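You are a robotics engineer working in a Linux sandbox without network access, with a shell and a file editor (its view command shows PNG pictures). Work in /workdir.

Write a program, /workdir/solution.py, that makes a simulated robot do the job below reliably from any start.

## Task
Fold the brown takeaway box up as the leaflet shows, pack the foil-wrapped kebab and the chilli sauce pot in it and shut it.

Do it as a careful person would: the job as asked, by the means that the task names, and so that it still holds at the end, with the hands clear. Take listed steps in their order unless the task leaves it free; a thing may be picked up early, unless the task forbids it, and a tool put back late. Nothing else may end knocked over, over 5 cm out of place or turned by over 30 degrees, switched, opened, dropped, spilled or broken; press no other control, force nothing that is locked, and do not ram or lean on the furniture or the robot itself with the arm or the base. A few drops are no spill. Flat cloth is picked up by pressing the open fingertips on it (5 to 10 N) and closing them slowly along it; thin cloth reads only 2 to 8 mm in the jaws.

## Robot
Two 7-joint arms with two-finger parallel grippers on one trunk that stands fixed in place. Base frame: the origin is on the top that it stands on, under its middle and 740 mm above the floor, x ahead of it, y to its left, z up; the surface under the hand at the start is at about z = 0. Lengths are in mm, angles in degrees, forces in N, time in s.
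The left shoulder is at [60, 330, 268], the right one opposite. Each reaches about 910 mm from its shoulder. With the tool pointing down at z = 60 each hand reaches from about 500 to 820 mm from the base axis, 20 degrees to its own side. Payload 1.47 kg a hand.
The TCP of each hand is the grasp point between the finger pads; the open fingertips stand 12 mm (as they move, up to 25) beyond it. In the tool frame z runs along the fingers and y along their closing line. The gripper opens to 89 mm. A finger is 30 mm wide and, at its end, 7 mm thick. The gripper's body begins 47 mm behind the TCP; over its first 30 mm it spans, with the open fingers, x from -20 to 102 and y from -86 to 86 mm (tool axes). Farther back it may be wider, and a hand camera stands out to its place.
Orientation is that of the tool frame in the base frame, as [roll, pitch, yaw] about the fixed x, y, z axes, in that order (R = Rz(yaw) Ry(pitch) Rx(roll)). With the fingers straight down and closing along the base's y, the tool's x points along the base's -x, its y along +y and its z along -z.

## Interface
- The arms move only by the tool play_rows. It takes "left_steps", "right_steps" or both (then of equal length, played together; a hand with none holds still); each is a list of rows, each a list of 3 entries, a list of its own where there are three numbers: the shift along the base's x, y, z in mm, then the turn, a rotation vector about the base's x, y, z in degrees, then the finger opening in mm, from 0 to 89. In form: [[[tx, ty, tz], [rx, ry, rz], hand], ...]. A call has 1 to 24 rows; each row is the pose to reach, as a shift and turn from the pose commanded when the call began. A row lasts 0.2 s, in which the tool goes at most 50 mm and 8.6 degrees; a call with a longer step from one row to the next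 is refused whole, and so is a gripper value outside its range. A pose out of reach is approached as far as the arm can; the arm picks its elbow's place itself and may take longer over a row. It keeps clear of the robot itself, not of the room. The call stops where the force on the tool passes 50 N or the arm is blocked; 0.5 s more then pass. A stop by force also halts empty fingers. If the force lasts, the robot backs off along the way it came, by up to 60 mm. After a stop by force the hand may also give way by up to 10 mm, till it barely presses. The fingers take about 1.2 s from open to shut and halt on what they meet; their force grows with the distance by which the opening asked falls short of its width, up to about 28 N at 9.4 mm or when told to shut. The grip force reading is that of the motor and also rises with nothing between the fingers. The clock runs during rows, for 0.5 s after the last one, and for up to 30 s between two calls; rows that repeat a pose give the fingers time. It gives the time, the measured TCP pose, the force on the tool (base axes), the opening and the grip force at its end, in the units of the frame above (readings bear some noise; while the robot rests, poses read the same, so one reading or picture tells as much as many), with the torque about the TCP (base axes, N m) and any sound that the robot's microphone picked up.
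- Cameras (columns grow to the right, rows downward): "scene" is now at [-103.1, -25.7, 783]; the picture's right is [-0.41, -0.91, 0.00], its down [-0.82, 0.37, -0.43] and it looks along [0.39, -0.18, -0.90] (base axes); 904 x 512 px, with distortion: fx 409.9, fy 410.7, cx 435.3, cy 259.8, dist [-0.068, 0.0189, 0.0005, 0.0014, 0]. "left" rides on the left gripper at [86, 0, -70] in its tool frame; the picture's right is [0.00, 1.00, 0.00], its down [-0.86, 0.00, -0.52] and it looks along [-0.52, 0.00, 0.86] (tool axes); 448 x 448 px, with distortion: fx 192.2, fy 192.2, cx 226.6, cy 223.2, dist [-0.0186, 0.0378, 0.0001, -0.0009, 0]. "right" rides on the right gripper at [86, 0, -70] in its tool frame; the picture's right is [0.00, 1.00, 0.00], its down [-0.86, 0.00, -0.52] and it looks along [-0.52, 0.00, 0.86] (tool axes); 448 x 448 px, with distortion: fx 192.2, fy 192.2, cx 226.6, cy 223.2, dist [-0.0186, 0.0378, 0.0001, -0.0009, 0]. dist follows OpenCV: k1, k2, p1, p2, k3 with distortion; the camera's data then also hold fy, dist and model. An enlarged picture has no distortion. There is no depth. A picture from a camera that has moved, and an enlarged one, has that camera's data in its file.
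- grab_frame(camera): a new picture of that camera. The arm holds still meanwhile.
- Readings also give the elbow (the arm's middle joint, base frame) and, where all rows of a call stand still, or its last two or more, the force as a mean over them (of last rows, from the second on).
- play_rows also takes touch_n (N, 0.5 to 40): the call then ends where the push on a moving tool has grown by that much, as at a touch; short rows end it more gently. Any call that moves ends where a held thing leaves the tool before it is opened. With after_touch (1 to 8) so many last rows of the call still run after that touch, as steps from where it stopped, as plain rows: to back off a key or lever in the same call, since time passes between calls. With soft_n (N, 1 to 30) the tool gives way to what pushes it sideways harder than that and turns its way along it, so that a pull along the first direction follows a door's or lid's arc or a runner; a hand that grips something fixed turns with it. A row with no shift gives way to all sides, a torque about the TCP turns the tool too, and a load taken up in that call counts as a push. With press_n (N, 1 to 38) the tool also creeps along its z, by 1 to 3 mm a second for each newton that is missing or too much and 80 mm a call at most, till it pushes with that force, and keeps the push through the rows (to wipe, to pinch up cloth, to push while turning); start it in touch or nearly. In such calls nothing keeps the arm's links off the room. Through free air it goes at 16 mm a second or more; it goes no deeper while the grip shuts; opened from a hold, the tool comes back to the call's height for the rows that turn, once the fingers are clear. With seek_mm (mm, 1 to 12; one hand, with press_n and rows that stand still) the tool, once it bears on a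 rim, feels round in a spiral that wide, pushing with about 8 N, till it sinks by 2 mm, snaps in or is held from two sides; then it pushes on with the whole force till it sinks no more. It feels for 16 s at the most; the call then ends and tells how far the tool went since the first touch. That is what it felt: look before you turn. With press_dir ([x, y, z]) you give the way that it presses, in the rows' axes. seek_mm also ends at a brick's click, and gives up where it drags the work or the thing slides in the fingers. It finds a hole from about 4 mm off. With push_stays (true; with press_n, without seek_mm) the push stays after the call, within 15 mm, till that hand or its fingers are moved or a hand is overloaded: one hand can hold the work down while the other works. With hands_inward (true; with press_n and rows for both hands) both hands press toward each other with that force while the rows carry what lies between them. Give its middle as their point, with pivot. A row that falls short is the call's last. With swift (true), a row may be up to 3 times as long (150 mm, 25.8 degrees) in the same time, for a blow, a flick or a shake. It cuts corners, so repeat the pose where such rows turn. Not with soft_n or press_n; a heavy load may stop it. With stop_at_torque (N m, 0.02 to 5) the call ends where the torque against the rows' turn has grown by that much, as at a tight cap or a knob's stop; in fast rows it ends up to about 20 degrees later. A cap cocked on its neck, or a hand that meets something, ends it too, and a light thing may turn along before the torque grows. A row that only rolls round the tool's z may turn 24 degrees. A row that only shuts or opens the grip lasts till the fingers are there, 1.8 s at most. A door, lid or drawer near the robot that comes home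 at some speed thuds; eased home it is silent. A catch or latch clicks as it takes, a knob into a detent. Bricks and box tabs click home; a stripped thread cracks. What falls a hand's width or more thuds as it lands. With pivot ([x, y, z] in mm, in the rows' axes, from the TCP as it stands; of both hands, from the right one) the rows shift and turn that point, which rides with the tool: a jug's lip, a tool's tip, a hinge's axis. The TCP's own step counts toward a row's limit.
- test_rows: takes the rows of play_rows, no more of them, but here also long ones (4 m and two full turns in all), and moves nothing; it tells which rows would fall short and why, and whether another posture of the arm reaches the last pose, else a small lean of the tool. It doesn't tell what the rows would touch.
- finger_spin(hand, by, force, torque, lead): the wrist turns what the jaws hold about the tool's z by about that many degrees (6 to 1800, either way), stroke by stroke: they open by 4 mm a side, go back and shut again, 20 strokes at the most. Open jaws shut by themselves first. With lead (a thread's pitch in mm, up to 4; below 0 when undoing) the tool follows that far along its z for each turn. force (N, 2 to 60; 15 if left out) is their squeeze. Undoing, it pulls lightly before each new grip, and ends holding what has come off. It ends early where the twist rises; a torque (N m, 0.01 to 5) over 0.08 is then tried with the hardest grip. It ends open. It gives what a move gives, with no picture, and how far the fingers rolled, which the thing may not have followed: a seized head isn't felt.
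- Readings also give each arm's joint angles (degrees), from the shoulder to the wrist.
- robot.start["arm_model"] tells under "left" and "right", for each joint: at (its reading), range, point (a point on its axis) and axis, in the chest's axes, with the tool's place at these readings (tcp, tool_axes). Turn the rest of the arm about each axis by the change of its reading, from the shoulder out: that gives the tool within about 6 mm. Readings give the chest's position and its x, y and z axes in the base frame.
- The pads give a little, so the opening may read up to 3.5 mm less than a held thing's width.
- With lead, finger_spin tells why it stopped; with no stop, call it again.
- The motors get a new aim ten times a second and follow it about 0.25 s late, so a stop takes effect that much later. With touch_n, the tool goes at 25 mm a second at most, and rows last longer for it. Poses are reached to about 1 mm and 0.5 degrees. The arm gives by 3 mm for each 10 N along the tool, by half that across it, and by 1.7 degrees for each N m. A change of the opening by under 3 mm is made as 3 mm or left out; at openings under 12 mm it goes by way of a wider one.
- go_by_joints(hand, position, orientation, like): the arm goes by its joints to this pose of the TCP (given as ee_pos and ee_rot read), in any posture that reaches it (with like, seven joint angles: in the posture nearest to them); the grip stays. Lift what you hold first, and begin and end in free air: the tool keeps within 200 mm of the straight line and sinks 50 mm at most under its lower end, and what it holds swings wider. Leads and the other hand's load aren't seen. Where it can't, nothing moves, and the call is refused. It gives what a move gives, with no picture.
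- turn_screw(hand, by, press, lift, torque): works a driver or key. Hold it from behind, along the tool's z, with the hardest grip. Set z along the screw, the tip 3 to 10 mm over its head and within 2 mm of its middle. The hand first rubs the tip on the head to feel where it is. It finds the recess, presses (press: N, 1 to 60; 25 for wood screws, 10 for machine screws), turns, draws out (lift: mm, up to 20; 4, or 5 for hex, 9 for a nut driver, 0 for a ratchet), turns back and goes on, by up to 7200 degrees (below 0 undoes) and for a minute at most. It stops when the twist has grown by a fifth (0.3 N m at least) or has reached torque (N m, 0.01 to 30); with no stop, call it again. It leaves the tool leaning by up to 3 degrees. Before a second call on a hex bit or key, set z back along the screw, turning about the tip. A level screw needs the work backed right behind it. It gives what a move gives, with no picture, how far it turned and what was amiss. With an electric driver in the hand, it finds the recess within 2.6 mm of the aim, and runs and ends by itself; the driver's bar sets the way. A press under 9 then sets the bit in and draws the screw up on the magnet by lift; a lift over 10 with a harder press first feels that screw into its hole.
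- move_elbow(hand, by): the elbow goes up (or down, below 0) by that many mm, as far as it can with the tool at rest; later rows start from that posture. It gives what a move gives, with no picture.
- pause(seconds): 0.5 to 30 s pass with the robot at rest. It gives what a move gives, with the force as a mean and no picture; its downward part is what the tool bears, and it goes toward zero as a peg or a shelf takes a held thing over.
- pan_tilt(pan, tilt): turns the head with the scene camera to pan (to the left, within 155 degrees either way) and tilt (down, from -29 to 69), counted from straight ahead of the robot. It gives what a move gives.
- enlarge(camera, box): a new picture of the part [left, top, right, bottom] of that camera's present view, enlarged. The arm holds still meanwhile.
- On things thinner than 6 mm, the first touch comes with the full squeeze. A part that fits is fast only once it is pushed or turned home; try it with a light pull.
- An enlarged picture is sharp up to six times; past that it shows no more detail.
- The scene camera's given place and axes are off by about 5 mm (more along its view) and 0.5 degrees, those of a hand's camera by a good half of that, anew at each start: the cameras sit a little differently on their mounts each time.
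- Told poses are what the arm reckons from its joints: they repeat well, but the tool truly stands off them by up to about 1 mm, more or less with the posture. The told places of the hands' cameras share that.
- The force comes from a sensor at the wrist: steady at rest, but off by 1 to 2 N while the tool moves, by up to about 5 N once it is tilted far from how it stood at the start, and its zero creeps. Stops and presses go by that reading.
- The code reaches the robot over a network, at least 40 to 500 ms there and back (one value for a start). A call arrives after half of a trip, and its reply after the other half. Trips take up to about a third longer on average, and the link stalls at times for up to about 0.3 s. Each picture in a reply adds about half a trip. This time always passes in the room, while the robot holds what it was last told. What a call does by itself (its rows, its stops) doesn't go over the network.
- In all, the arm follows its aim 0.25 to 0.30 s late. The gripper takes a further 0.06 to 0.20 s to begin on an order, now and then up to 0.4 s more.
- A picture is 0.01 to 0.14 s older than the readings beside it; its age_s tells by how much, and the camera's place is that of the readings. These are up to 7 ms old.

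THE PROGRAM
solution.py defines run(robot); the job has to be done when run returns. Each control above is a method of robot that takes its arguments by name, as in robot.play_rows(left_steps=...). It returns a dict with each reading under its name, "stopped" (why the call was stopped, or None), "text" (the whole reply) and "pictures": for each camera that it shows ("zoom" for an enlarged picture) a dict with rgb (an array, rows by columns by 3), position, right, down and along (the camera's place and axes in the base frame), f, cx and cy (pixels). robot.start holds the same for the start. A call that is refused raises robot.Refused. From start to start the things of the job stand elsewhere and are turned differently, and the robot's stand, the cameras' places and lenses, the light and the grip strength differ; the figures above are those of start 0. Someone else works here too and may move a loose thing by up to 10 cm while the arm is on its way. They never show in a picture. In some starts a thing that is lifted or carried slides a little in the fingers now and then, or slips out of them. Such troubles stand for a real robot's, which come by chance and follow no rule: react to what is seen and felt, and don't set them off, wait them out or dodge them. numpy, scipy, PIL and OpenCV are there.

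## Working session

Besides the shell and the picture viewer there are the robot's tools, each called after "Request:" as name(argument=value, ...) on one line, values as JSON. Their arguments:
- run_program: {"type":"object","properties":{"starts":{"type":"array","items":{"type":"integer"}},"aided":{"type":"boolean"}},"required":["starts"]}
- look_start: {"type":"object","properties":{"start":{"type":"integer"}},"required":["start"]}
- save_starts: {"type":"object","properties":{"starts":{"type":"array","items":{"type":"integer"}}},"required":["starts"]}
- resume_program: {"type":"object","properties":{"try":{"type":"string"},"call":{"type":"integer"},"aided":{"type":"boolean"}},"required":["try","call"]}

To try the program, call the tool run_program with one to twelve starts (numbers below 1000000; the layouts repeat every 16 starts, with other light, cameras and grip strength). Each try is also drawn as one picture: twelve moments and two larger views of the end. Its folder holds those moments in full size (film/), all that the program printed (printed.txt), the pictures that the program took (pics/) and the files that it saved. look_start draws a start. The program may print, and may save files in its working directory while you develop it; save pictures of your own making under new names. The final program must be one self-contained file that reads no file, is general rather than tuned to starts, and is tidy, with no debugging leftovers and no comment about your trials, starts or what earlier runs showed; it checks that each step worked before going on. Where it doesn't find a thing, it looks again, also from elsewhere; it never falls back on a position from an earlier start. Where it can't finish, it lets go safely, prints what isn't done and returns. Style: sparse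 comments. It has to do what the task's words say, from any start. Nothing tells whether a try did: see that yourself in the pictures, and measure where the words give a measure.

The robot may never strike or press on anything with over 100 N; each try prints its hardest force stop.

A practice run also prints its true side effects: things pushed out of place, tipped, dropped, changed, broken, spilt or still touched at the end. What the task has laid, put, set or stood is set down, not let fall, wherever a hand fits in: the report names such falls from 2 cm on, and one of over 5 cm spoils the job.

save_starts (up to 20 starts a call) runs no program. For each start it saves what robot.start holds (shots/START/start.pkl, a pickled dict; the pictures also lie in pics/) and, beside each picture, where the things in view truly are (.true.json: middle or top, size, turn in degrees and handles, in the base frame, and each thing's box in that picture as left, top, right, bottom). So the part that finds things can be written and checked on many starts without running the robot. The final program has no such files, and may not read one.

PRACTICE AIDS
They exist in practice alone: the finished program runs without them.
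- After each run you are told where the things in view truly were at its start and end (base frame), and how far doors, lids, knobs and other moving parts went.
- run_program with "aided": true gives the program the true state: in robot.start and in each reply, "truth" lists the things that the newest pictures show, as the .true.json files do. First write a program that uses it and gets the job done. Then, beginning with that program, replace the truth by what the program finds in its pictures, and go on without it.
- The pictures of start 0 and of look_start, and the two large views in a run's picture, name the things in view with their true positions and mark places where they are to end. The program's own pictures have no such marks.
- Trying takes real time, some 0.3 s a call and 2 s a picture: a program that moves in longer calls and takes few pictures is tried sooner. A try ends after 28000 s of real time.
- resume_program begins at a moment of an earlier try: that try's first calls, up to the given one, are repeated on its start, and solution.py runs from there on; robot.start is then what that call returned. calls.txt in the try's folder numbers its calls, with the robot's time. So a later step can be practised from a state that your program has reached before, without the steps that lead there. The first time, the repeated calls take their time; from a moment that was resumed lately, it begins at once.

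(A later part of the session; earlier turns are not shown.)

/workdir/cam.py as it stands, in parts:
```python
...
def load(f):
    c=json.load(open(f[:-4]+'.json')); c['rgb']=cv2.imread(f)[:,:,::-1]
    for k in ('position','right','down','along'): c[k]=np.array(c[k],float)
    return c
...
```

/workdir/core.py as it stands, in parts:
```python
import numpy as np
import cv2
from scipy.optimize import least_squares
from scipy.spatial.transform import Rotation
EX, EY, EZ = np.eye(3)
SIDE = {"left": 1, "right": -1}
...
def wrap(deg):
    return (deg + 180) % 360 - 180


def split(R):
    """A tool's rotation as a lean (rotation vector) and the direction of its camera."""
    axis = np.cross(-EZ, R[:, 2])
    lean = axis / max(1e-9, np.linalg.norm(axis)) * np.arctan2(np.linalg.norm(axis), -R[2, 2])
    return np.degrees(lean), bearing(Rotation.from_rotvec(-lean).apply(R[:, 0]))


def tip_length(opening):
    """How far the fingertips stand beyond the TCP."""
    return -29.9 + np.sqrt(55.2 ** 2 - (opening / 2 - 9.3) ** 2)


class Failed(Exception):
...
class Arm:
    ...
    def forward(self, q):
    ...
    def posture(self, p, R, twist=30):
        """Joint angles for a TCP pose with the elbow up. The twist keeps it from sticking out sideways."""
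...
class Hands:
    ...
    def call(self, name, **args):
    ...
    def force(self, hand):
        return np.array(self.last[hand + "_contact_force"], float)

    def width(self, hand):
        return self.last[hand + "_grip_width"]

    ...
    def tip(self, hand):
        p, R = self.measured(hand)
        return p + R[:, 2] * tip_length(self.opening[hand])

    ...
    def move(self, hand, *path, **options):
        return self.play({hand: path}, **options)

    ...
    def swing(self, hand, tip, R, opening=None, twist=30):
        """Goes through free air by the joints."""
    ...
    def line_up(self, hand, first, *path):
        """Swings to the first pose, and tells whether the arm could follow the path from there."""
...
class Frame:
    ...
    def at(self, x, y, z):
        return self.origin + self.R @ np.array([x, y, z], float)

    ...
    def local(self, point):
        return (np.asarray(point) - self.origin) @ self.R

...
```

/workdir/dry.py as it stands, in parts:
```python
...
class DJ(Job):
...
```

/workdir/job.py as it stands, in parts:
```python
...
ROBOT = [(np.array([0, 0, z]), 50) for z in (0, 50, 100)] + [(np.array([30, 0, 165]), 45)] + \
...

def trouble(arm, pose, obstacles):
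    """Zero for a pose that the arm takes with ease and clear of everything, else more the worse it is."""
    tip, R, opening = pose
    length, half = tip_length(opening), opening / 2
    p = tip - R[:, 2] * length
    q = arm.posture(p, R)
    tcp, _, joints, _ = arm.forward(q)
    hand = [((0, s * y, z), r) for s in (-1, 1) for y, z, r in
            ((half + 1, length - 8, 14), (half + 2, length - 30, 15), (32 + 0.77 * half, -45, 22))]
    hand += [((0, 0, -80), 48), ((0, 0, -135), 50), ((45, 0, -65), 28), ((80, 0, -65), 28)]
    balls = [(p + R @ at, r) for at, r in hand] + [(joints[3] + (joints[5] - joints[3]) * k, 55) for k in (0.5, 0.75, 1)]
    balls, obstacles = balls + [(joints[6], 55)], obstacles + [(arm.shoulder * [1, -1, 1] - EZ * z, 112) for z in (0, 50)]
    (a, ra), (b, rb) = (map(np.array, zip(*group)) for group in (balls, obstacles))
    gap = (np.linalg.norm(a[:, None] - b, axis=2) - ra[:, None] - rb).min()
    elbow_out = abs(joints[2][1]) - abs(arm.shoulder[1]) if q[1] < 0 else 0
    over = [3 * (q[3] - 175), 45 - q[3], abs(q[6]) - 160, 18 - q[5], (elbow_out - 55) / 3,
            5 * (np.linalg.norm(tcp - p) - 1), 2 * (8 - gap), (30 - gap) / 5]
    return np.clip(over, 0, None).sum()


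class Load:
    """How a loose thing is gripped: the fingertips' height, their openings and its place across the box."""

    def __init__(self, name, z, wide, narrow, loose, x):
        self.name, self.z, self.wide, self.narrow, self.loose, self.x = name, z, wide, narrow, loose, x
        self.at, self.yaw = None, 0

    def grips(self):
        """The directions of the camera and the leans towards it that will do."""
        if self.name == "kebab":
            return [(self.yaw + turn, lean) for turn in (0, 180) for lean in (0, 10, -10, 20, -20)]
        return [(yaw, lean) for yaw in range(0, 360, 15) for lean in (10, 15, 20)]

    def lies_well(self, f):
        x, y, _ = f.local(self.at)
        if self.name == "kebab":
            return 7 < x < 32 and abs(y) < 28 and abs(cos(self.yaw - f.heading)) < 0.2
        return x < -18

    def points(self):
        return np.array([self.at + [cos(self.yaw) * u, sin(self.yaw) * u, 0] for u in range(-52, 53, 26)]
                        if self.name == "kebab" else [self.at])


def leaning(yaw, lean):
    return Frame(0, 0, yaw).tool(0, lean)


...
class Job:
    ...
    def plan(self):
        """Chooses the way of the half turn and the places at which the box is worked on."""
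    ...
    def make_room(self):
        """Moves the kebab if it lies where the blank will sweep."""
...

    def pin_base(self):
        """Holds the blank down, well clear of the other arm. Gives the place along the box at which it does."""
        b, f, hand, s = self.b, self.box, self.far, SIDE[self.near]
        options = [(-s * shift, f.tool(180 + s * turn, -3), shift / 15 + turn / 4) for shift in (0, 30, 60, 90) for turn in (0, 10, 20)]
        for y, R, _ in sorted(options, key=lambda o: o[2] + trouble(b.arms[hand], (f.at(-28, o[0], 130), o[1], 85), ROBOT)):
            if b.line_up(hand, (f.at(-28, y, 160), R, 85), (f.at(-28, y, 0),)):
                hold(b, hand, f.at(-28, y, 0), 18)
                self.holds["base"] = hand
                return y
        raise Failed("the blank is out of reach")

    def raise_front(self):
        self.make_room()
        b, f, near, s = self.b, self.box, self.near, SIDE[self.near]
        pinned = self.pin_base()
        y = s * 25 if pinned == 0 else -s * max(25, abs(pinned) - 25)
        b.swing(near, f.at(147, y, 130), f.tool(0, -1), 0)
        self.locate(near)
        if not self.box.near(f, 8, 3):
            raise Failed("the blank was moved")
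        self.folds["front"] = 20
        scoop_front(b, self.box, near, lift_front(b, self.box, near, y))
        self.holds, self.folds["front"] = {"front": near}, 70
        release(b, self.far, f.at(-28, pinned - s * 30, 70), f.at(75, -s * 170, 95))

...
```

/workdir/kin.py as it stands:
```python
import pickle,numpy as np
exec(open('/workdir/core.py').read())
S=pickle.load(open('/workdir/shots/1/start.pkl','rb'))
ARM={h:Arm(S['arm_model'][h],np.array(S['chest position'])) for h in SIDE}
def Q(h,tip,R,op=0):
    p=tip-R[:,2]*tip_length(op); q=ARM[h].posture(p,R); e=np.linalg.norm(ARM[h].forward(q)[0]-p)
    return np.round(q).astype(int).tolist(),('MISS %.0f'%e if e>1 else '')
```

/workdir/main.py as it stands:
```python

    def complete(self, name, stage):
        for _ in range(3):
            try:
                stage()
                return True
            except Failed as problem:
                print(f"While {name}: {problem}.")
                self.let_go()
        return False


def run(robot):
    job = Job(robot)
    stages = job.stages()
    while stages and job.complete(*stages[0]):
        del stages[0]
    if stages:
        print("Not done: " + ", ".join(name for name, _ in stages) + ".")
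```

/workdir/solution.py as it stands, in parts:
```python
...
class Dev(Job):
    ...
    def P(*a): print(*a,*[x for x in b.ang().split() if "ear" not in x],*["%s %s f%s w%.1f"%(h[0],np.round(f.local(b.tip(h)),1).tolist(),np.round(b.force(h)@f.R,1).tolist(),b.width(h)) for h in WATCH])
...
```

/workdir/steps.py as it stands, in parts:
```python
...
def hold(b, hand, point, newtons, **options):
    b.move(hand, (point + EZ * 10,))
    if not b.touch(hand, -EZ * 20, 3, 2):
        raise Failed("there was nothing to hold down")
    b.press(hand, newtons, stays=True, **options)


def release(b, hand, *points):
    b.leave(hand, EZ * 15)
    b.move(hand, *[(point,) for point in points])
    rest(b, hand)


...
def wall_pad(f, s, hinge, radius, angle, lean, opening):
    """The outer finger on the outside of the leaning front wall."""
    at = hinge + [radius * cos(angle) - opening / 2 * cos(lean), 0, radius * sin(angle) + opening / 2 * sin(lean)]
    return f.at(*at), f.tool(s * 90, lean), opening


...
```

Request:
resume_program(try="056_start14", call=78, aided=true)

```text
start 14: the program ran to its end; ended at 203 s after 14 calls; force stops 1, the hardest at 50 N; side effects: tk box is still touched; picture: runs/059_start14/film.png
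truly, at the start (base frame, mm): brown takeaway box middle [227.0, 124.0, 1.0], turned 63.0 degrees; foil-wrapped kebab middle [92.0, -166.0, 15.0], turned -64.0 degrees; brown takeaway box inside top [223.0, 126.0, 2.0], turned 63.0 degrees; chilli sauce pot middle [281.0, 561.0, 14.0], turned -18.0 degrees; brown takeaway box front wall middle [310.0, 82.0, 1.0], turned to 0.0 degrees (shut 90.0, open 0.0); brown takeaway box right front ear middle [366.0, 196.0, 1.0], turned to -0.0 degrees (shut 90.0, open 0.0); pickle pot middle [85.0, 490.0, 14.0], turned 90.0 degrees; brown takeaway box left front ear middle [252.0, -30.0, 1.0], turned to -0.0 degrees (shut 90.0, open 0.0); brown takeaway box right outer wall middle [286.0, 241.0, 1.0], turned to 0.0 degrees (shut 90.0, open 0.0); brown takeaway box right wall top middle [300.0, 270.0, 1.0], turned to 0.0 degrees (shut 90.0, open 0.0); brown takeaway box right inner wall middle [314.0, 299.0, 1.0], turned to 0.0 degrees (shut 90.0, open 0.0); brown takeaway box left outer wall middle [168.0, 7.0, 1.0], turned to 0.0 degrees (shut 90.0, open 0.0); garlic sauce pot middle [285.0, 490.0, 14.0], turned 90.0 degrees; brown takeaway box left wall top middle [153.0, -22.0, 1.0], turned to 0.0 degrees (shut 90.0, open 0.0); brown takeaway box back wall middle [143.0, 166.0, 1.0], turned to -0.0 degrees (shut 90.0, open 0.0); brown takeaway box right back ear middle [202.0, 279.0, 1.0], turned to 0.0 degrees (shut 90.0, open 0.0)
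truly, at the end (base frame, mm): brown takeaway box middle [225.0, 128.0, 1.0], turned 64.0 degrees; foil-wrapped kebab middle [311.0, -320.0, 15.0], turned -30.0 degrees; brown takeaway box inside top [222.0, 130.0, 2.0], turned 64.0 degrees; chilli sauce pot middle [281.0, 561.0, 14.0], turned -18.0 degrees; brown takeaway box back wall middle [141.0, 170.0, 1.0], turned to 0.0 degrees (shut 90.0, open 0.0); brown takeaway box front wall middle [309.0, 87.0, 4.0], turned to 4.8 degrees (shut 90.0, open 0.0); brown takeaway box right front ear middle [364.0, 201.0, 3.0], turned to 0.1 degrees (shut 90.0, open 0.0); brown takeaway box right outer wall middle [283.0, 246.0, 1.0], turned to 0.1 degrees (shut 90.0, open 0.0); brown takeaway box left outer wall middle [167.0, 11.0, 1.0], turned to 0.1 degrees (shut 90.0, open 0.0); brown takeaway box right back ear middle [199.0, 283.0, 1.0], turned to 0.2 degrees (shut 90.0, open 0.0); brown takeaway box left back ear middle [87.0, 55.0, 1.0], turned to 0.1 degrees (shut 90.0, open 0.0); brown takeaway box lid middle [58.0, 211.0, 1.0], turned to -0.0 degrees (shut 90.0, open 0.0); brown takeaway box right wall top middle [297.0, 275.0, 1.0], turned to -0.0 degrees (shut 90.0, open 0.0); brown takeaway box left front ear middle [252.0, -26.0, 3.0], turned to 0.1 degrees (shut 90.0, open 0.0); brown takeaway box left wall top middle [153.0, -18.0, 1.0], turned to -0.0 degrees (shut 90.0, open 0.0); brown takeaway box right inner wall middle [311.0, 303.0, 1.0], turned to -0.0 degrees (shut 90.0, open 0.0)
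truly, parts that move: brown takeaway box front wall turns from 90 (shut) to 0 (open) degrees: 0 at the start, 0 to 12.4 on the way, 4.8 at the end; brown takeaway box right front ear turns from 90 (shut) to 0 (open) degrees: -0 at the start, -0 to 0.1 on the way, 0.1 at the end; brown takeaway box left front ear turns from 90 (shut) to 0 (open) degrees: -0 at the start, -0 to 0.1 on the way, 0.1 at the end; brown takeaway box right outer wall turns from 90 (shut) to 0 (open) degrees: 0 at the start, 0 to 0.1 on the way, 0.1 at the end; brown takeaway box right wall top turns from 90 (shut) to 0 (open) degrees: 0 at the start, 0 to 0 on the way, -0 at the end; brown takeaway box right inner wall turns from 90 (shut) to 0 (open) degrees: 0 at the start, 0 to 0 on the way, -0 at the end; brown takeaway box left outer wall turns from 90 (shut) to 0 (open) degrees: 0 at the start, 0 to 0.1 on the way, 0.1 at the end; brown takeaway box left wall top turns from 90 (shut) to 0 (open) degrees: 0 at the start, 0 to 0 on the way, -0 at the end
start front=5 l [146.8, 25.8, 130.2] f[-0.2, -0.4, -0.5] w0.0 r [-28.1, 1.9, 0.0] f[2.0, -5.8, 18.4] w88.7
   [79] stopped in row 5 (right hand): the force on the tool passed its limit at 50 N (the readings are from after the stop)
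the arm stopped in row 5 (right hand): the force on the tool passed its limit at 50 N (the readings are from after the stop); the commanded pose is now the measured one front=5 l [145.0, 26.0, 23.1] f[-1.0, -0.4, -1.5] w0.0 r [-28.3, 2.8, 2.1] f[1.2, -0.2, 2.9] w85.3
0 0.9 front=5 l [146.5, 26.0, 24.0] f[0.0, -0.1, -1.0] w0.0 r [-28.3, 2.9, 2.0] f[0.2, -0.2, 3.3] w85.3
1 1.0 front=5 l [146.5, 26.0, 24.0] f[-0.1, -0.3, -1.0] w0.0 r [-28.3, 2.9, 2.0] f[0.1, -0.3, 3.4] w85.3
2 0.7 front=5 l [146.5, 26.0, 24.0] f[-0.1, -0.0, -0.9] w0.0 r [-28.3, 2.9, 2.0] f[0.3, -0.2, 3.5] w85.3
3 1.6 front=5 l [146.5, 26.0, 24.0] f[-0.1, -0.2, -1.1] w0.0 r [-28.3, 2.9, 2.0] f[0.2, -0.2, 3.4] w85.3
4 1.2 front=5 l [146.5, 26.0, 24.0] f[0.2, -0.1, -1.1] w0.0 r [-28.3, 2.9, 2.0] f[0.2, -0.4, 3.6] w85.3
5 0.5 front=5 l [146.5, 26.0, 24.0] f[0.1, -0.3, -1.1] w0.0 r [-28.3, 2.9, 2.0] f[0.1, -0.3, 3.5] w85.3
6 1.1 front=5 l [146.5, 26.0, 24.0] f[0.1, -0.3, -1.0] w0.0 r [-28.3, 2.9, 2.0] f[0.1, -0.3, 3.4] w85.3
7 0.8 front=5 l [146.5, 26.0, 24.0] f[0.1, -0.2, -1.1] w0.0 r [-28.3, 2.9, 2.0] f[0.1, -0.3, 3.5] w85.3
8 1.2 front=5 l [146.5, 26.0, 24.0] f[-0.1, -0.2, -1.1] w0.0 r [-28.3, 2.9, 2.0] f[0.1, -0.3, 3.4] w85.3
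9 1.6 front=5 l [146.5, 26.0, 24.0] f[-0.1, -0.3, -1.0] w0.0 r [-28.3, 2.9, 2.0] f[0.0, -0.3, 3.4] w85.3
10 1.0 front=5 l [146.5, 26.0, 24.0] f[-0.1, -0.3, -1.0] w0.0 r [-28.3, 2.9, 2.0] f[0.1, -0.3, 3.5] w85.3
11 1.3 front=5 l [146.5, 26.0, 24.0] f[0.1, -0.2, -1.1] w0.0 r [-28.3, 2.9, 2.0] f[0.0, -0.3, 3.5] w85.3
```

```bash
cd /workdir && cat > tmp/x.py <<'E'
b.opening['right']=85
def Z(*a): print(*a,np.round(f.local(b.tip('left'))).tolist(),np.round(b.force('right'),1).tolist(),b.width('right'),b.last['right_finger_force'],np.round(b.tip('right'),1).tolist(),np.round(b.last['left_elbow']).tolist())
try:
    for i in range(3):
        r=b.call('pause',seconds=1); Z(i)
    for z in (90,60,40,30,20,9):
        b.move('left',(f.at(147,25,z),)); Z(z)
    for i in range(4):
        r=b.call('pause',seconds=15); Z(i)
except Failed as e: P(e)
E
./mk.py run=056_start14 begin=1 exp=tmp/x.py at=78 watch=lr
```

```text
resume at call 13
```

Request:
resume_program(try="056_start14", call=78, aided=true)

```text
start 14: the program ran to its end; ended at 255 s after 14 calls; force stops 0; side effects: tk box is still touched; picture: runs/060_start14/film.png
truly, at the start (base frame, mm): brown takeaway box middle [227.0, 124.0, 1.0], turned 63.0 degrees; foil-wrapped kebab middle [92.0, -166.0, 15.0], turned -64.0 degrees; brown takeaway box inside top [223.0, 126.0, 2.0], turned 63.0 degrees; chilli sauce pot middle [281.0, 561.0, 14.0], turned -18.0 degrees; brown takeaway box front wall middle [310.0, 82.0, 1.0], turned to 0.0 degrees (shut 90.0, open 0.0); brown takeaway box right front ear middle [366.0, 196.0, 1.0], turned to -0.0 degrees (shut 90.0, open 0.0); pickle pot middle [85.0, 490.0, 14.0], turned 90.0 degrees; brown takeaway box left front ear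 middle [252.0, -30.0, 1.0], turned to -0.0 degrees (shut 90.0, open 0.0); brown takeaway box right outer wall middle [286.0, 241.0, 1.0], turned to 0.0 degrees (shut 90.0, open 0.0); brown takeaway box right wall top middle [300.0, 270.0, 1.0], turned to 0.0 degrees (shut 90.0, open 0.0); brown takeaway box right inner wall middle [314.0, 299.0, 1.0], turned to 0.0 degrees (shut 90.0, open 0.0); brown takeaway box left outer wall middle [168.0, 7.0, 1.0], turned to 0.0 degrees (shut 90.0, open 0.0); garlic sauce pot middle [285.0, 490.0, 14.0], turned 90.0 degrees; brown takeaway box left wall top middle [153.0, -22.0, 1.0], turned to 0.0 degrees (shut 90.0, open 0.0); brown takeaway box back wall middle [143.0, 166.0, 1.0], turned to -0.0 degrees (shut 90.0, open 0.0); brown takeaway box right back ear middle [202.0, 279.0, 1.0], turned to 0.0 degrees (shut 90.0, open 0.0)
truly, at the end (base frame, mm): brown takeaway box middle [225.0, 129.0, 1.0], turned 64.0 degrees; foil-wrapped kebab middle [311.0, -320.0, 15.0], turned -30.0 degrees; brown takeaway box inside top [222.0, 131.0, 2.0], turned 64.0 degrees; chilli sauce pot middle [281.0, 561.0, 14.0], turned -18.0 degrees; brown takeaway box front wall middle [309.0, 88.0, 4.0], turned to 4.9 degrees (shut 90.0, open 0.0); brown takeaway box back wall middle [141.0, 171.0, 1.0], turned to 0.0 degrees (shut 90.0, open 0.0); brown takeaway box right front ear middle [364.0, 202.0, 3.0], turned to 0.1 degrees (shut 90.0, open 0.0); brown takeaway box right outer wall middle [283.0, 247.0, 1.0], turned to 0.0 degrees (shut 90.0, open 0.0); brown takeaway box left outer wall middle [167.0, 12.0, 1.0], turned to 0.0 degrees (shut 90.0, open 0.0); brown takeaway box right back ear middle [199.0, 284.0, 1.0], turned to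 0.1 degrees (shut 90.0, open 0.0); brown takeaway box left back ear middle [87.0, 56.0, 1.0], turned to 0.1 degrees (shut 90.0, open 0.0); brown takeaway box lid middle [58.0, 212.0, 1.0], turned to -0.0 degrees (shut 90.0, open 0.0); brown takeaway box left front ear middle [251.0, -25.0, 3.0], turned to 0.1 degrees (shut 90.0, open 0.0); brown takeaway box right wall top middle [297.0, 276.0, 1.0], turned to -0.0 degrees (shut 90.0, open 0.0); brown takeaway box left wall top middle [153.0, -17.0, 1.0], turned to -0.0 degrees (shut 90.0, open 0.0); brown takeaway box right inner wall middle [311.0, 304.0, 1.0], turned to -0.0 degrees (shut 90.0, open 0.0)
truly, parts that move: brown takeaway box front wall turns from 90 (shut) to 0 (open) degrees: 0 at the start, 0 to 4.9 on the way, 4.9 at the end; brown takeaway box right front ear turns from 90 (shut) to 0 (open) degrees: -0 at the start, -0 to 0.1 on the way, 0.1 at the end; brown takeaway box left front ear turns from 90 (shut) to 0 (open) degrees: -0 at the start, -0 to 0.1 on the way, 0.1 at the end; brown takeaway box right outer wall turns from 90 (shut) to 0 (open) degrees: 0 at the start, 0 to 0 on the way, 0 at the end; brown takeaway box right wall top turns from 90 (shut) to 0 (open) degrees: 0 at the start, 0 to 0 on the way, -0 at the end; brown takeaway box right inner wall turns from 90 (shut) to 0 (open) degrees: 0 at the start, 0 to 0 on the way, -0 at the end; brown takeaway box left outer wall turns from 90 (shut) to 0 (open) degrees: 0 at the start, 0 to 0.1 on the way, 0 at the end; brown takeaway box left wall top turns from 90 (shut) to 0 (open) degrees: 0 at the start, 0 to 0 on the way, -0 at the end
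0 [147.0, 26.0, 130.0] [-0.8, -5.9, 18.4] 88.7 11.0 [200.8, 142.0, 0.1] [46.0, 307.0, 564.0]
1 [147.0, 26.0, 130.0] [-0.8, -5.9, 18.3] 88.7 11.2 [200.8, 142.1, 0.2] [46.0, 307.0, 564.0]
2 [147.0, 26.0, 130.0] [-0.7, -5.7, 18.3] 88.7 11.4 [200.8, 142.1, 0.2] [46.0, 307.0, 564.0]
90 [147.0, 25.0, 89.0] [-0.9, -5.6, 18.2] 88.7 10.7 [200.8, 142.2, 0.2] [74.0, 301.0, 564.0]
60 [147.0, 25.0, 59.0] [-0.9, -5.5, 18.0] 88.7 10.7 [200.8, 142.2, 0.2] [98.0, 298.0, 562.0]
40 [147.0, 24.0, 40.0] [-0.5, -5.3, 18.3] 88.4 10.8 [200.8, 142.2, 0.2] [115.0, 295.0, 558.0]
   [85] the left wrist leant on something, up to 7 N
30 [147.0, 25.0, 29.0] [-1.2, -5.0, 17.7] 88.7 10.8 [200.8, 142.2, 0.2] [125.0, 294.0, 556.0]
   [86] the left wrist leant on something, up to 13 N
20 [147.0, 24.0, 20.0] [0.1, -4.2, 17.6] 88.7 10.9 [200.3, 141.7, 0.1] [135.0, 292.0, 554.0]
   [87] the left wrist leant on something, up to 9 N
9 [147.0, 25.0, 8.0] [-0.7, -4.4, 16.7] 87.9 9.8 [200.6, 142.2, 0.5] [149.0, 295.0, 550.0]
0 [147.0, 25.0, 9.0] [-0.6, -4.5, 17.3] 88.4 10.2 [200.5, 142.7, 0.2] [149.0, 295.0, 550.0]
1 [147.0, 25.0, 9.0] [-0.9, -4.0, 17.2] 88.4 10.1 [200.5, 142.9, 0.2] [149.0, 295.0, 550.0]
2 [147.0, 25.0, 9.0] [-1.0, -3.7, 16.8] 88.4 9.8 [200.5, 143.1, 0.2] [149.0, 295.0, 550.0]
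3 [147.0, 25.0, 9.0] [-0.8, -3.4, 16.6] 88.4 10.1 [200.8, 143.3, 0.2] [149.0, 295.0, 550.0]
```

```bash
cd /workdir && ls runs/060_start14/film | tail -4; grep -l leant runs/*/log.txt runs/*/printed.txt; python3 - <<'E'
import cv2,glob
fs=sorted(glob.glob('/workdir/runs/060_start14/film/*'))
im=cv2.imread('/workdir/runs/060_start14/film.png'); print(im.shape)
h=im.shape[0]; cv2.imwrite('/workdir/tmp/a.png',im[int(h*.55):])
E
```

```text
08_239s.png
09_255s.png
10_255s.png
11_255s.png
runs/051_start0/log.txt
runs/060_start14/log.txt
runs/019_start1/printed.txt
runs/037_start1/printed.txt
runs/051_start0/printed.txt
runs/060_start14/printed.txt
(1000, 1280, 3)
```

View /workdir/tmp/a.png

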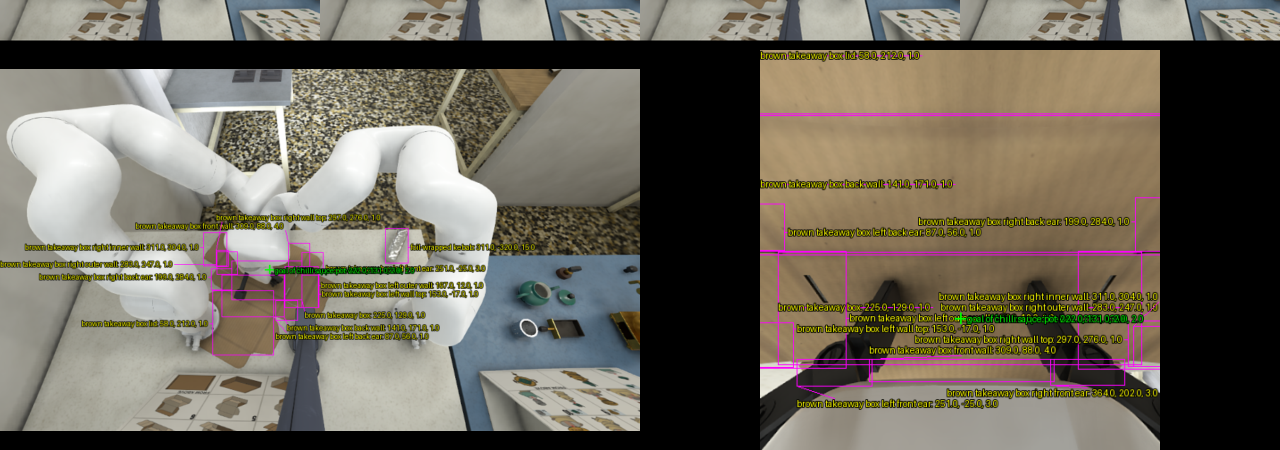

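```bash
cd /workdir && cat > gap.py <<'E'
#!/usr/bin/env python3
# gap.py RUN...: least centre-line distance between the arms, per step
import sys,re
exec(open('/workdir/kin.py').read())
def chain(h,q):
    tcp,R,p,ax=ARM[h].forward(np.array(q,float))
    seg=[(p[3],p[5],'fore'),(p[5],p[6],'wrist'),(p[6],tcp-70*R[:,2],'hand'),(p[5]-40*ax[5],p[5]+40*ax[5],'j6'),(p[2],p[3],'elbow')]
    return [(a+(b-a)*k,n+'%.1f'%k) for a,b,n in seg for k in np.linspace(0,1,11)]
def gap(ql,qr):
    a,b=chain('left',ql),chain('right',qr); D=np.linalg.norm(np.array([x[0] for x in a])[:,None]-np.array([x[0] for x in b]),axis=2)
    i,j=np.unravel_index(D.argmin(),D.shape); return D[i,j],a[i][1],b[j][1]
if __name__=='__main__':
  for run in sys.argv[1:]:
    best={}
    for l in open(f'/workdir/runs/{run}/log.txt'):
        if l[0].isdigit():
            g=gap(*[eval(x) for x in re.findall(r'q(\[[^]]*\])',l)]); k=l.split()[1]
            if g[0]<best.get(k,(999,))[0]: best[k]=(*g,l.split()[0])
    print(run,'; '.join('%s %.0f %s/%s #%s'%(k,*v) for k,v in sorted(best.items(),key=lambda x:x[1][0]) if v[0]<165)[:620])
E
chmod +x gap.py; python3 -c "
exec(open('/workdir/kin.py').read())
a=ARM['left']; t,R,p,ax=a.forward(np.array([0,0,0,90,0,0,0.])); print(np.round(p).tolist(),np.round(t),np.round(ax).tolist())"; ./gap.py 060_start14 056_start14 056_start0 056_start7 051_start2 051_start3 054_start9 054_start12; grep -h leant runs/051_start0/log.txt
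```

```text
[[60.0, 330.0, 268.0], [60.0, 330.0, 268.0], [60.0, 330.0, 561.0], [112.0, 330.0, 561.0], [455.0, 330.0, 639.0], [455.0, 330.0, 639.0], [552.0, 330.0, 715.0]] [702. 330. 715.] [[0.0, 0.0, -1.0], [0.0, 1.0, 0.0], [0.0, -0.0, -1.0], [0.0, 1.0, -0.0], [-1.0, 0.0, -0.0], [0.0, 1.0, -0.0], [-1.0, 0.0, -0.0]]
060_start14 run<<module> 68 j60.0/j60.0 #86; look<restore 136 hand0.5/j60.0 #14
056_start14 catch_edge<lift_front 62 j60.0/j60.0 #95; press<catch_edge 65 j60.0/j60.0 #54; touch<catch_edge 65 j60.0/j60.0 #97; lift_front<raise_front 81 j60.0/j60.0 #57; withdraw<let_go 82 j60.0/j60.0 #64; scoop_front<raise_front 94 j60.0/j60.0 #60; leave<release 96 j60.0/j60.0 #108; pinch<scoop_front 99 j60.0/j60.0 #62; zoom<locate 134 hand0.6/j60.0 #93; look<locate 134 hand0.6/j60.0 #94; swing<raise_front 134 hand0.6/j60.0 #92; bend_ears<fold_ears 137 hand0.7/hand1.0 #194; take_front<place 138 wrist1.0/wrist1.0 #176; pinch<take_front 139 wrist1.0/wrist1.0 #178; drop_front<place 139 wrist1.0/wrist1.0 #179; roll_side<lock_s
056_start0 look<make_room 68 j61.0/j61.0 #35; zoom<locate 68 j61.0/j61.0 #36; look<locate 68 j61.0/j61.0 #37; withdraw<let_go 68 j61.0/j61.0 #33; press<catch_edge 74 j61.0/j61.0 #64; touch<catch_edge 75 j61.0/j61.0 #63; catch_edge<lift_front 76 j61.0/j61.0 #65; lift_front<raise_front 81 j61.0/j61.0 #66; scoop_front<raise_front 104 j61.0/j61.0 #70; leave<release 108 j61.0/j61.0 #74; pinch<scoop_front 110 j61.0/j61.0 #72; take_tuck<fold_wing 113 j60.0/j61.0 #324; pinch<take_tuck 113 j60.0/j61.0 #325; drop_tuck<fold_wing 113 j60.0/j61.0 #326; pinch<take_front 138 hand1.0/hand1.0 #192; drop_front<place 138 hand1.0/hand1.0 #193;
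056_start7 lift_front<raise_front 98 j60.0/j60.0 #42; catch_edge<lift_front 102 j60.0/j60.0 #41; touch<catch_edge 104 j60.0/j60.0 #39; press<catch_edge 104 j60.0/j60.0 #40; bend_ears<fold_ears 137 hand1.0/hand0.7 #110; take_front<place 137 hand1.0/hand1.0 #120; pinch<take_front 137 hand1.0/hand1.0 #121; drop_front<place 137 hand1.0/hand1.0 #122; scoop_front<raise_front 149 hand1.0/hand0.4 #46; leave<release 154 hand1.0/hand0.7 #50; pinch<scoop_front 157 hand1.0/hand0.5 #48; roll_side<lock_side 163 hand0.6/hand1.0 #156; crease_front<fold_front 164 hand0.3/j61.0 #76
051_start2 pinch<take_tuck 115 j60.0/j61.0 #277; drop_tuck<fold_wing 115 j60.0/j61.0 #278; take_tuck<fold_wing 115 j60.0/j61.0 #276; touch<catch_edge 126 j60.0/wrist0.7 #47; press<catch_edge 126 j60.0/wrist0.7 #48; catch_edge<lift_front 130 j60.0/wrist0.6 #49; swing<raise_front 133 j60.0/wrist0.8 #39; lift_front<raise_front 134 j60.0/j60.0 #50; take_front<place 137 hand1.0/hand1.0 #126; pinch<take_front 137 hand1.0/hand1.0 #127; drop_front<place 137 hand1.0/hand1.0 #128; scoop_front<raise_front 138 hand1.0/hand0.6 #53; bend_ears<fold_ears 140 wrist1.0/hand0.3 #143; leave<release 142 hand1.0/hand0.8 #57; pinch<scoop_front 14
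051_start3 pinch<take_tuck 114 j60.0/j61.0 #277; drop_tuck<fold_wing 114 j60.0/j61.0 #278; press<catch_edge 117 j60.0/wrist0.5 #48; catch_edge<lift_front 117 j60.0/j60.0 #49; lift_front<raise_front 117 j60.0/j60.0 #50; take_tuck<fold_wing 117 j60.0/j61.0 #276; touch<catch_edge 118 j60.0/j60.0 #47; swing<raise_front 129 j60.0/wrist0.6 #39; take_front<place 132 hand1.0/hand1.0 #127; pinch<take_front 132 hand1.0/hand1.0 #128; drop_front<place 132 hand1.0/hand1.0 #129; scoop_front<raise_front 134 hand1.0/hand0.4 #53; bend_ears<fold_ears 138 hand1.0/hand0.7 #117; pinch<scoop_front 141 hand1.0/hand0.5 #55; leave<release 143 hand1
054_start9 scoop_front<raise_front 132 hand0.6/hand1.0 #36; pinch<scoop_front 143 hand0.7/hand1.0 #38; lift_front<raise_front 145 hand0.5/hand1.0 #32; swing<raise_front 145 wrist0.9/j61.0 #21; leave<release 147 hand0.8/hand1.0 #40; catch_edge<lift_front 147 wrist0.7/j61.0 #31; press<catch_edge 148 wrist0.8/j61.0 #30; touch<catch_edge 150 wrist0.9/j61.0 #29
054_start12 scoop_front<raise_front 138 hand0.5/hand1.0 #36; leave<release 140 hand0.9/hand1.0 #40; pinch<scoop_front 142 hand0.6/hand1.0 #38; press<catch_edge 147 wrist0.8/j61.0 #30; lift_front<raise_front 148 hand0.4/hand1.0 #32; touch<catch_edge 152 wrist0.8/j61.0 #29; catch_edge<lift_front 153 wrist0.8/j61.0 #31; swing<raise_front 157 wrist0.8/j61.0 #21
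   [73] the right wrist leant on something, up to 14 N
   [106] the right wrist leant on something, up to 12 N
```

```bash
cd /workdir && cat dry.py | head -70; cat > /tmp/p.py <<'E'
exec(open('/workdir/gap.py').read().split("if __name__")[0])
for n in ('vision','steps','job'): exec(open(f'/workdir/{n}.py').read())
import json,glob
L={}
for n in range(16):
    for fn in glob.glob(f'/workdir/shots/{n}/pics/*.true.json'):
        T=json.load(open(fn)); T=T if isinstance(T,list) else T.get('things',T)
        for t in T:
            if t['name']=='brown takeaway box': L[n]=(*t['centre'][:2],t['yaw']-90)
pickle.dump(L,open('/workdir/tmp/L.pkl','wb')); print(L)
E
python3 /tmp/p.py
```

```text
# dry run of the whole job, without physics: python3 dry.py LAYOUT [verbose]
import sys,pickle
exec(open('/workdir/kin.py').read())
for n in ('vision','steps','job'): exec(open(f'/workdir/{n}.py').read())
LAY={0:((226,-112,22),(216,-458,-158),(33,112)),8:((217,-112,-32),(285,-443,137),(171,158)),9:((265,-114,-20),(183,-478,14),(158,138)),12:((203,-92,-28),(189,-533,73),(164,214)),
1:((207,136,1),(280,-190,116),(213,473)),2:((210,133,20),(185,-164,165),(166,462)),3:((223,172,13),(234,-106,-3),(191,482)),4:((233,170,-25),(200,-164,83),(187,456)),5:((240,123,-9),(324,-135,-71),(198,460)),
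6:((246,185,7),(240,-250,29),(159,508)),7:((222,207,9),(171,-240,-18),(156,563)),10:((217,190,-19),(193,-187,-135),(194,546)),11:((236,120,-4),(113,-177,54),(221,621)),14:((227,124,-27),(92,-166,-64),(281,561)),
13:((159,113,-9),(184,-204,149),(178,561)),15:((184,177,8),(247,-222,56),(235,566))}
class Dry(Hands):
    def __init__(s):
        class R: start=S
        super().__init__(R); s.last=dict(S); s.log={}; s.qs={}; s.qq={}
        for h in SIDE: s.last[h+'_contact_force']=[0,0,0]
    def measured(s,h): return s.aim[h] if hasattr(s,'aim') else super().measured(h)
    def width(s,h): return s.opening[h]+4.8
    def force(s,h): s.k=getattr(s,'k',0)+1; return np.array([9.,0,0])*(s.k%2==0)
    def touch(s,h,by,*a,**k): s.shift(h,np.asarray(by)*.55); return True
    def note(s,h,q):
        import inspect
        st=[f.function for f in inspect.stack(0)]; name=next(n for n in st[2:] if n not in('call','play','move','shift','touch','press','leave','swing','grip','hold','pinch','<lambda>'))
        tcp,R,J,_=ARM[h].forward(q); s.qs[h]=(tcp,R,J); s.qq[h]=q
        balls=lambda tcp,R,J:[(tcp+R@a,r) for a,r in (((0,0,0),20),((0,40,-45),25),((0,-40,-45),25),((0,0,-80),45),((0,0,-135),48),((80,0,-65),28))]+[(J[3]+(J[5]-J[3])*k,52) for k in(.4,.7,1)]+[(J[6],52)]
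        B=balls(tcp,R,J); gap=lambda O:min(np.linalg.norm(a-b)-r-t for a,r in B for b,t in O)
        v=[q[3],-q[3],abs(q[6]),-q[5],abs(J[2][1])-330 if q[1]<0 else 0,-gap(ROBOT),-gap(balls(*s.qs[OTHER[h]])) if OTHER[h] in s.qs else -99,max(abs(b[1])+r for b,r in B)]
        key=(s.stage,name,h[0]); s.log[key]=np.maximum(s.log.get(key,v),v)
    def call(s,name,**k):
        if name=='go_by_joints':
            h=k['hand']; q0=s.qq.get(h,ARM[h].posture(*s.aim[h],0)); q1=np.array(k['like'])
            for a in np.linspace(0,1,9)[1:]: s.note(h,q0+(q1-q0)*a)
            s.aim[h]=(np.array(k['position']),Rotation.from_euler('xyz',k['orientation'],degrees=True).as_matrix())
        if name=='play_rows':
            for h in SIDE:
                rows=k.get(h+'_steps',[])
                for i,(t,r,g) in enumerate(rows):
                    assert np.linalg.norm(np.array(t)-(rows[i-1][0] if i else 0))<=50
                    if i%2==0 or i==len(rows)-1: s.note(h,ARM[h].posture(s.aim[h][0]+t,Rotation.from_rotvec(np.radians(r)).as_matrix()@s.aim[h][1],s.qq[h][2] if h in s.qq else 0))
        return dict(stopped=None,text='every row is in reach')
class DJ(Job):
    def __init__(s,n):
        class R: start=S
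        super().__init__(R); s.b=Dry(); box,k,c=LAY[n]; s.box=Frame(*box); s.kebab.at=np.array([*k[:2],0.]); s.kebab.yaw=k[2]; s.pot.at=np.array([*c,0.])
        A=n in(0,8,9,12); o=50*(n in(13,15)); s.edge=385-o
        s.others={x:np.array([x-o,190 if A else 490-o,0.]) for x in (285,85)}
        class P: pass
        p=P(); p.points=grid(-40,s.edge-4,-740,740,2.5); y=p.points[...,1]; p.pale=p.card=(y>(-750 if A else -450-o))&(y<(450 if A else 750-o)); s.plans=[p]
        class E:
            bias=np.zeros(3)
            def look(s,c): return None
        s.eyes=E()
        for h in SIDE: s.b.aim[h]=(np.array([360,SIDE[h]*345,312.]),down(0))
    def locate(s,*a,**k): return [None]
    def confirm(s,*a): pass
    def in_box(s,v,l): return np.linalg.norm(l.at-s.box.origin)<80
    def angle(s,*a,**k): return 90
    def spot(s,v,l): return []
    def approach(s,load,onward):
        h,way=super().approach(load,onward); l,y=split(s.b.pose(h)[1]); print('  ',load.name[:5],h,'%.0f lean %.0f'%(y,np.cross(l,EZ)@[cos(y),sin(y),0]),'cost %.0f'%sum(trouble(s.b.arms[h],(load.at+EZ*z,s.b.pose(h)[1],load.wide),s.obstacles(load)) for z in (load.z,100)),'to',np.round(way[-1][0]).tolist()); return h,way
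    def pin_base(s):
        y=super().pin_base(); print('   pin',y,round(wrap(split(s.b.pose(s.far)[1])[1]-s.box.heading-180))); return y
if __name__=='__main__':
  for n in map(int,sys.argv[1].split(',')):
    j=DJ(n); print('LAYOUT',n)
    for i,(name,fn) in enumerate(j.stages()[1:],1):
        j.b.stage=i
        try: fn()
        except Failed as e: print('   FAILED',i,e)
        if i==1: print('  ',j.near,'turn',j.turn[-1].origin[:2],'gap %.0f'%(gaps(j.swept(),j.pots()).min()-23.5),{h:f.origin[:2].tolist() for h,f in j.sites.items()},j.home.origin[:2].round())
    for key,v in j.b.log.items():
        w=[f'{n} {abs(x) if n in("J4min",) else (-x if n in("J6","robot","arms") else x):.0f}' for n,x,l in zip(('J4','J4min','J7','J6','elbow','robot','arms','y'),v,(176,-40,165,-12,70,-5,-5,465 if n in(0,8,9,12) and key[2]=='l' else 720)) if x>l]
        if w and key[0] in (1,2,9,10): print('     ',*key,'|',', '.join(w))
{0: (226.0, -112.0, 22.0), 1: (207.0, 136.0, 1.0), 2: (210.0, 133.0, 20.0), 3: (223.0, 172.0, 13.0), 4: (233.0, 170.0, -25.0), 5: (240.0, 123.0, -9.0), 6: (246.0, 185.0, 7.0), 7: (222.0, 207.0, 9.0), 8: (217.0, -112.0, -32.0), 9: (265.0, -114.0, -20.0), 10: (217.0, 190.0, -19.0), 11: (236.0, 120.0, -4.0), 12: (203.0, -92.0, -28.0), 13: (159.0, 113.0, -9.0), 14: (227.0, 124.0, -27.0), 15: (184.0, 177.0, 8.0)}
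```

```bash
cd /workdir && python3 - <<'E'
s=open('job.py').read()
a=s.index('def trouble('); b=s.index('class Load:')
s=s[:a]+'''def hull(arm, pose):
    """The arm's joint angles in this pose, and balls that fill its hand and forearm."""
    tip, R, opening = pose
    length, half = tip_length(opening), opening / 2
    p = tip - R[:, 2] * length
    q = arm.posture(p, R)
    _, _, joints, axes = arm.forward(q)
    hand = [((0, s * y, z), r) for s in (-1, 1) for y, z, r in
            ((half + 1, length - 8, 14), (half + 2, length - 30, 15), (32 + 0.77 * half, -45, 22))]
    hand += [((0, 0, -80), 48), ((0, 0, -135), 50), ((45, 0, -65), 28), ((80, 0, -65), 28)]
    wrist = [(joints[6], 55)] + [(joints[5] + axes[5] * out, 45) for out in (-32, 32)]
    return q, [(p + R @ at, r) for at, r in hand] + wrist + [(joints[3] + (joints[5] - joints[3]) * k, 55) for k in (0.5, 0.75, 1)]


def trouble(arm, pose, obstacles):
    """Zero for a pose that the arm takes with ease and clear of everything, else more the worse it is."""
    q, balls = hull(arm, pose)
    tcp, tool, joints, _ = arm.forward(q)
    miss = np.linalg.norm(tcp + tool[:, 2] * tip_length(pose[2]) - pose[0])
    obstacles = obstacles + [(arm.shoulder * [1, -1, 1] - EZ * z, 112) for z in (0, 50)]
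    (a, ra), (b, rb) = (map(np.array, zip(*group)) for group in (balls, obstacles))
    gap = (np.linalg.norm(a[:, None] - b, axis=2) - ra[:, None] - rb).min()
    elbow_out = abs(joints[2][1]) - abs(arm.shoulder[1]) if q[1] < 0 else 0
    over = [3 * (q[3] - 175), 45 - q[3], abs(q[6]) - 160, 18 - q[5], (elbow_out - 55) / 3, 5 * (miss - 1), 2 * (8 - gap), (30 - gap) / 5]
    return np.clip(over, 0, None).sum()


'''+s[b:]
a=s.index('    def pin_base('); b=s.index('        b.swing(near, f.at(147, y, 130)')
s=s[:a]+'''    def pin_base(self):
        """Holds the blank down, clear of the other arm. Gives the places along the box of that hand and the lifting one."""
        b, f, hand, s, options = self.b, self.box, self.far, SIDE[self.near], []
        for shift, turn, (x, lean) in product((0, 30, 60, 90), (0, 10, 20), ((-28, 3), (-46, 3), (-46, 9))):
            pin = (f.at(x, -s * shift, 0), leaning(f.heading + 180 + s * turn, lean), 85)
            cost = shift / 15 + turn / 4 + lean / 3 + trouble(b.arms[hand], (pin[0] + EZ * 130, *pin[1:]), ROBOT)
            holder = [(at, radius + 15) for at, radius in hull(b.arms[hand], pin)[1][10:]]
            y = s * 25 if shift == 0 else -s * max(25, shift - 25)
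            cost += sum(trouble(b.arms[self.near], (f.at(u, y, z), f.tool(0), 0), holder) for u, z in ((135, 0), (115, 45)))
            options.append((cost, pin, y))
        for _, (point, R, opening), y in sorted(options, key=lambda option: option[0]):
            if b.line_up(hand, (point + EZ * 160, R, opening), (point,)):
                hold(b, hand, point, 18)
                self.holds["base"] = hand
                return point, y
        raise Failed("the blank is out of reach")

    def raise_front(self):
        self.make_room()
        b, f, near, s = self.b, self.box, self.near, SIDE[self.near]
        pinned, y = self.pin_base()
'''+s[b:]
s=s.replace("release(b, self.far, f.at(-28, pinned - s * 30, 70), f.at(75, -s * 170, 95))","release(b, self.far, pinned + f.R @ [0, -s * 30, 70], f.at(75, -s * 170, 95))")
open('job.py','w').write(s)
s=open('core.py').read()
s=s.replace("import numpy as np\nimport cv2\n","from itertools import product\n\nimport cv2\nimport numpy as np\n")
open('core.py','w').write(s)
E
cat > /tmp/p.py <<'E'
import sys; sys.argv=['x']
src=open('/workdir/dry.py').read().split("if __name__")[0]
src=src.replace("y=super().pin_base(); print('   pin',y,round(wrap(split(s.b.pose(s.far)[1])[1]-s.box.heading-180))); return y","return super().pin_base()")
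exec(src)
exec(open('/workdir/gap.py').read().split("if __name__")[0].split('\n',4)[4])
for n in range(16):
    j=DJ(n); j.b.stage=1; j.plan(); f=j.box; s=SIDE[j.near]
    p,y=j.pin_base(); R=j.b.pose(j.far)[1]; l,yaw=split(R)
    qf=hull(ARM[j.far],(p,R,85))[0]; out=[]
    hinge=np.array([63.5,s*35,0])
    for pose in [(f.at(u,y,z),f.tool(0,-1),0) for u,z in((147,130),(147,25),(135,0),(115,45))]+[wall_pad(f,s,hinge,*a) for a in((70,4,20,55),(44,45,20,55),(35,70,20,0))]:
        qn=hull(ARM[j.near],pose)[0]; out.append(round(gap(*((qn,qf) if s>0 else (qf,qn)))[0]))
    print(n,j.near[0],np.round(f.local(p)[:2]).tolist(),round(wrap(yaw-f.heading-180)),round(np.linalg.norm(l)),y,out,'tr %.0f'%trouble(ARM[j.far],(p+EZ*130,R,85),ROBOT))
E
python3 /tmp/p.py
```

```text
0 r [-46.0, 90.0] 0 3 65 [154, 106, 104, 99, 197, 180, 182] tr 1
1 l [-28.0, -60.0] 0 3 -35 [172, 135, 135, 127, 197, 165, 171] tr 0
2 l [-28.0, -0.0] 0 3 25 [192, 147, 137, 139, 176, 139, 146] tr 0
3 l [-46.0, -30.0] 0 3 -25 [182, 134, 131, 120, 199, 166, 173] tr 0
4 l [-46.0, -90.0] 20 9 -65 [152, 89, 82, 75, 188, 166, 169] tr 0
5 l [-46.0, -60.0] 0 3 -35 [174, 127, 125, 117, 197, 178, 180] tr 0
6 l [-46.0, 0.0] 0 3 25 [177, 124, 118, 110, 172, 148, 151] tr 1
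7 l [-46.0, -60.0] 0 3 -35 [183, 135, 131, 122, 209, 180, 186] tr 0
8 r [-28.0, -0.0] 0 3 -25 [193, 168, 150, 151, 176, 139, 146] tr 0
9 r [-28.0, 0.0] 0 3 -25 [193, 164, 147, 151, 176, 139, 146] tr 0
10 l [-46.0, -90.0] 20 9 -65 [155, 94, 88, 81, 193, 171, 174] tr 0
11 l [-46.0, -0.0] 0 3 25 [171, 119, 116, 108, 160, 138, 141] tr 0
12 r [-28.0, -0.0] 0 3 -25 [193, 170, 153, 151, 176, 139, 146] tr 2
13 l [-28.0, -60.0] 0 3 -35 [149, 116, 116, 113, 176, 161, 163] tr 4
14 l [-46.0, -90.0] 20 9 -65 [153, 95, 90, 82, 190, 169, 172] tr 4
15 l [-46.0, -60.0] 0 3 -35 [182, 135, 132, 125, 204, 180, 186] tr 0
```

```bash
cd /workdir && cat > /tmp/p2.py <<'E'
exec(open('/tmp/p.py').read().split('for n in range(16)')[0])
for n,shift in((14,0),(4,60),(10,60),(0,0),(7,30),(2,0)):
    j=DJ(n); j.plan(); f=j.box; s=SIDE[j.near]; print('layout',n)
    for x,lean in((-28,3),(-46,3)):
      R=leaning(f.heading+180,lean); p=f.at(x,-s*shift,0)-R[:,2]*12; y=s*25 if shift==0 else -s*max(25,shift-25)
      for tp in(0,30,55):
        qf=ARM[j.far].posture(p,R,tp); row=[]
        for tn in(-40,-20,0,30,55):
            out=[];el=[]
            for u,z in((147,25),(135,0),(115,45)):
                qn=ARM[j.near].posture(f.at(u,y,z+24),f.tool(0,-1),tn); out.append(gap(*((qn,qf) if s>0 else (qf,qn)))[0]); el.append(abs(ARM[j.near].forward(qn)[2][2][1])-330)
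            row.append('%3.0f(e%3.0f)'%(min(out),max(el)))
        print(' ',x,'tp',tp,'e%.0f'%(abs(ARM[j.far].forward(qf)[2][2][1])-330),*row)
E
python3 /tmp/p2.py
```

```text
layout 14
  -28 tp 0 e-118  61(e 17)  66(e 13)  72(e  9)  83(e  3)  80(e 27)
  -28 tp 30 e-98  36(e 17)  42(e 13)  48(e  9)  60(e  3)  65(e 27)
  -28 tp 55 e-71  17(e 17)  20(e 13)  27(e  9)  39(e  3)  56(e 27)
  -46 tp 0 e-122  70(e 17)  74(e 13)  79(e  9)  85(e  3)  82(e 27)
  -46 tp 30 e-104  46(e 17)  49(e 13)  54(e  9)  64(e  3)  65(e 27)
  -46 tp 55 e-79  32(e 17)  31(e 13)  33(e  9)  42(e  3)  54(e 27)
layout 4
  -28 tp 0 e-110  65(e 30)  72(e 22)  77(e 16)  86(e  6)  81(e 20)
  -28 tp 30 e-94  41(e 30)  48(e 22)  54(e 16)  65(e  6)  66(e 20)
  -28 tp 55 e-69  20(e 30)  26(e 22)  33(e 16)  43(e  6)  56(e 20)
  -46 tp 0 e-114  73(e 30)  78(e 22)  83(e 16)  88(e  6)  83(e 20)
  -46 tp 30 e-99  49(e 30)  53(e 22)  58(e 16)  67(e  6)  66(e 20)
  -46 tp 55 e-78  30(e 30)  33(e 22)  37(e 16)  45(e  6)  55(e 20)
layout 10
  -28 tp 0 e-118  81(e 58)  84(e 42)  87(e 30)  90(e 11)  81(e 10)
  -28 tp 30 e-102  57(e 58)  61(e 42)  64(e 30)  69(e 11)  65(e 10)
  -28 tp 55 e-80  36(e 58)  40(e 42)  43(e 30)  48(e 11)  54(e 10)
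  -46 tp 0 e-121  87(e 58)  90(e 42)  93(e 30)  92(e 11)  84(e 10)
  -46 tp 30 e-107  62(e 58)  65(e 42)  68(e 30)  72(e 11)  66(e 10)
  -46 tp 55 e-88  40(e 58)  43(e 42)  46(e 30)  50(e 11)  55(e 10)
layout 0
  -28 tp 0 e-109  71(e 15)  78(e 11)  85(e  8)  94(e  2)  91(e 28)
  -28 tp 30 e-89  47(e 15)  55(e 11)  62(e  8)  75(e  2)  75(e 28)
  -28 tp 55 e-62  25(e 15)  33(e 11)  41(e  8)  54(e  2)  63(e 28)
  -46 tp 0 e-111  80(e 15)  85(e 11)  91(e  8)  96(e  2)  93(e 28)
  -46 tp 30 e-94  55(e 15)  61(e 11)  67(e  8)  77(e  2)  75(e 28)
  -46 tp 55 e-70  35(e 15)  39(e 11)  45(e  8)  56(e  2)  61(e 28)
layout 7
  -28 tp 0 e-136 125(e 75) 124(e 49) 124(e 29) 115(e -0) 104(e -2)
  -28 tp 30 e-115 104(e 75) 103(e 49) 103(e 29)  98(e -0)  86(e -2)
  -28 tp 55 e-89  86(e 75)  85(e 49)  85(e 29)  84(e -0)  72(e -2)
  -46 tp 0 e-133 134(e 75) 133(e 49) 133(e 29) 122(e -0) 113(e -2)
  -46 tp 30 e-115 111(e 75) 110(e 49) 110(e 29) 103(e -0)  92(e -2)
  -46 tp 55 e-92  91(e 75)  90(e 49)  90(e 29)  87(e -0)  76(e -2)
layout 2
  -28 tp 0 e-104 151(e102) 150(e 71) 146(e 45) 141(e  5) 135(e-17)
  -28 tp 30 e-87 151(e102) 148(e 71) 144(e 45) 138(e  5) 122(e-17)
  -28 tp 55 e-62 149(e102) 142(e 71) 136(e 45) 126(e  5) 107(e-17)
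  -46 tp 0 e-99 166(e102) 162(e 71) 158(e 45) 153(e  5) 144(e-17)
  -46 tp 30 e-84 164(e102) 160(e 71) 155(e 45) 145(e  5) 128(e-17)
  -46 tp 55 e-62 154(e102) 147(e 71) 141(e 45) 128(e  5) 111(e-17)
```

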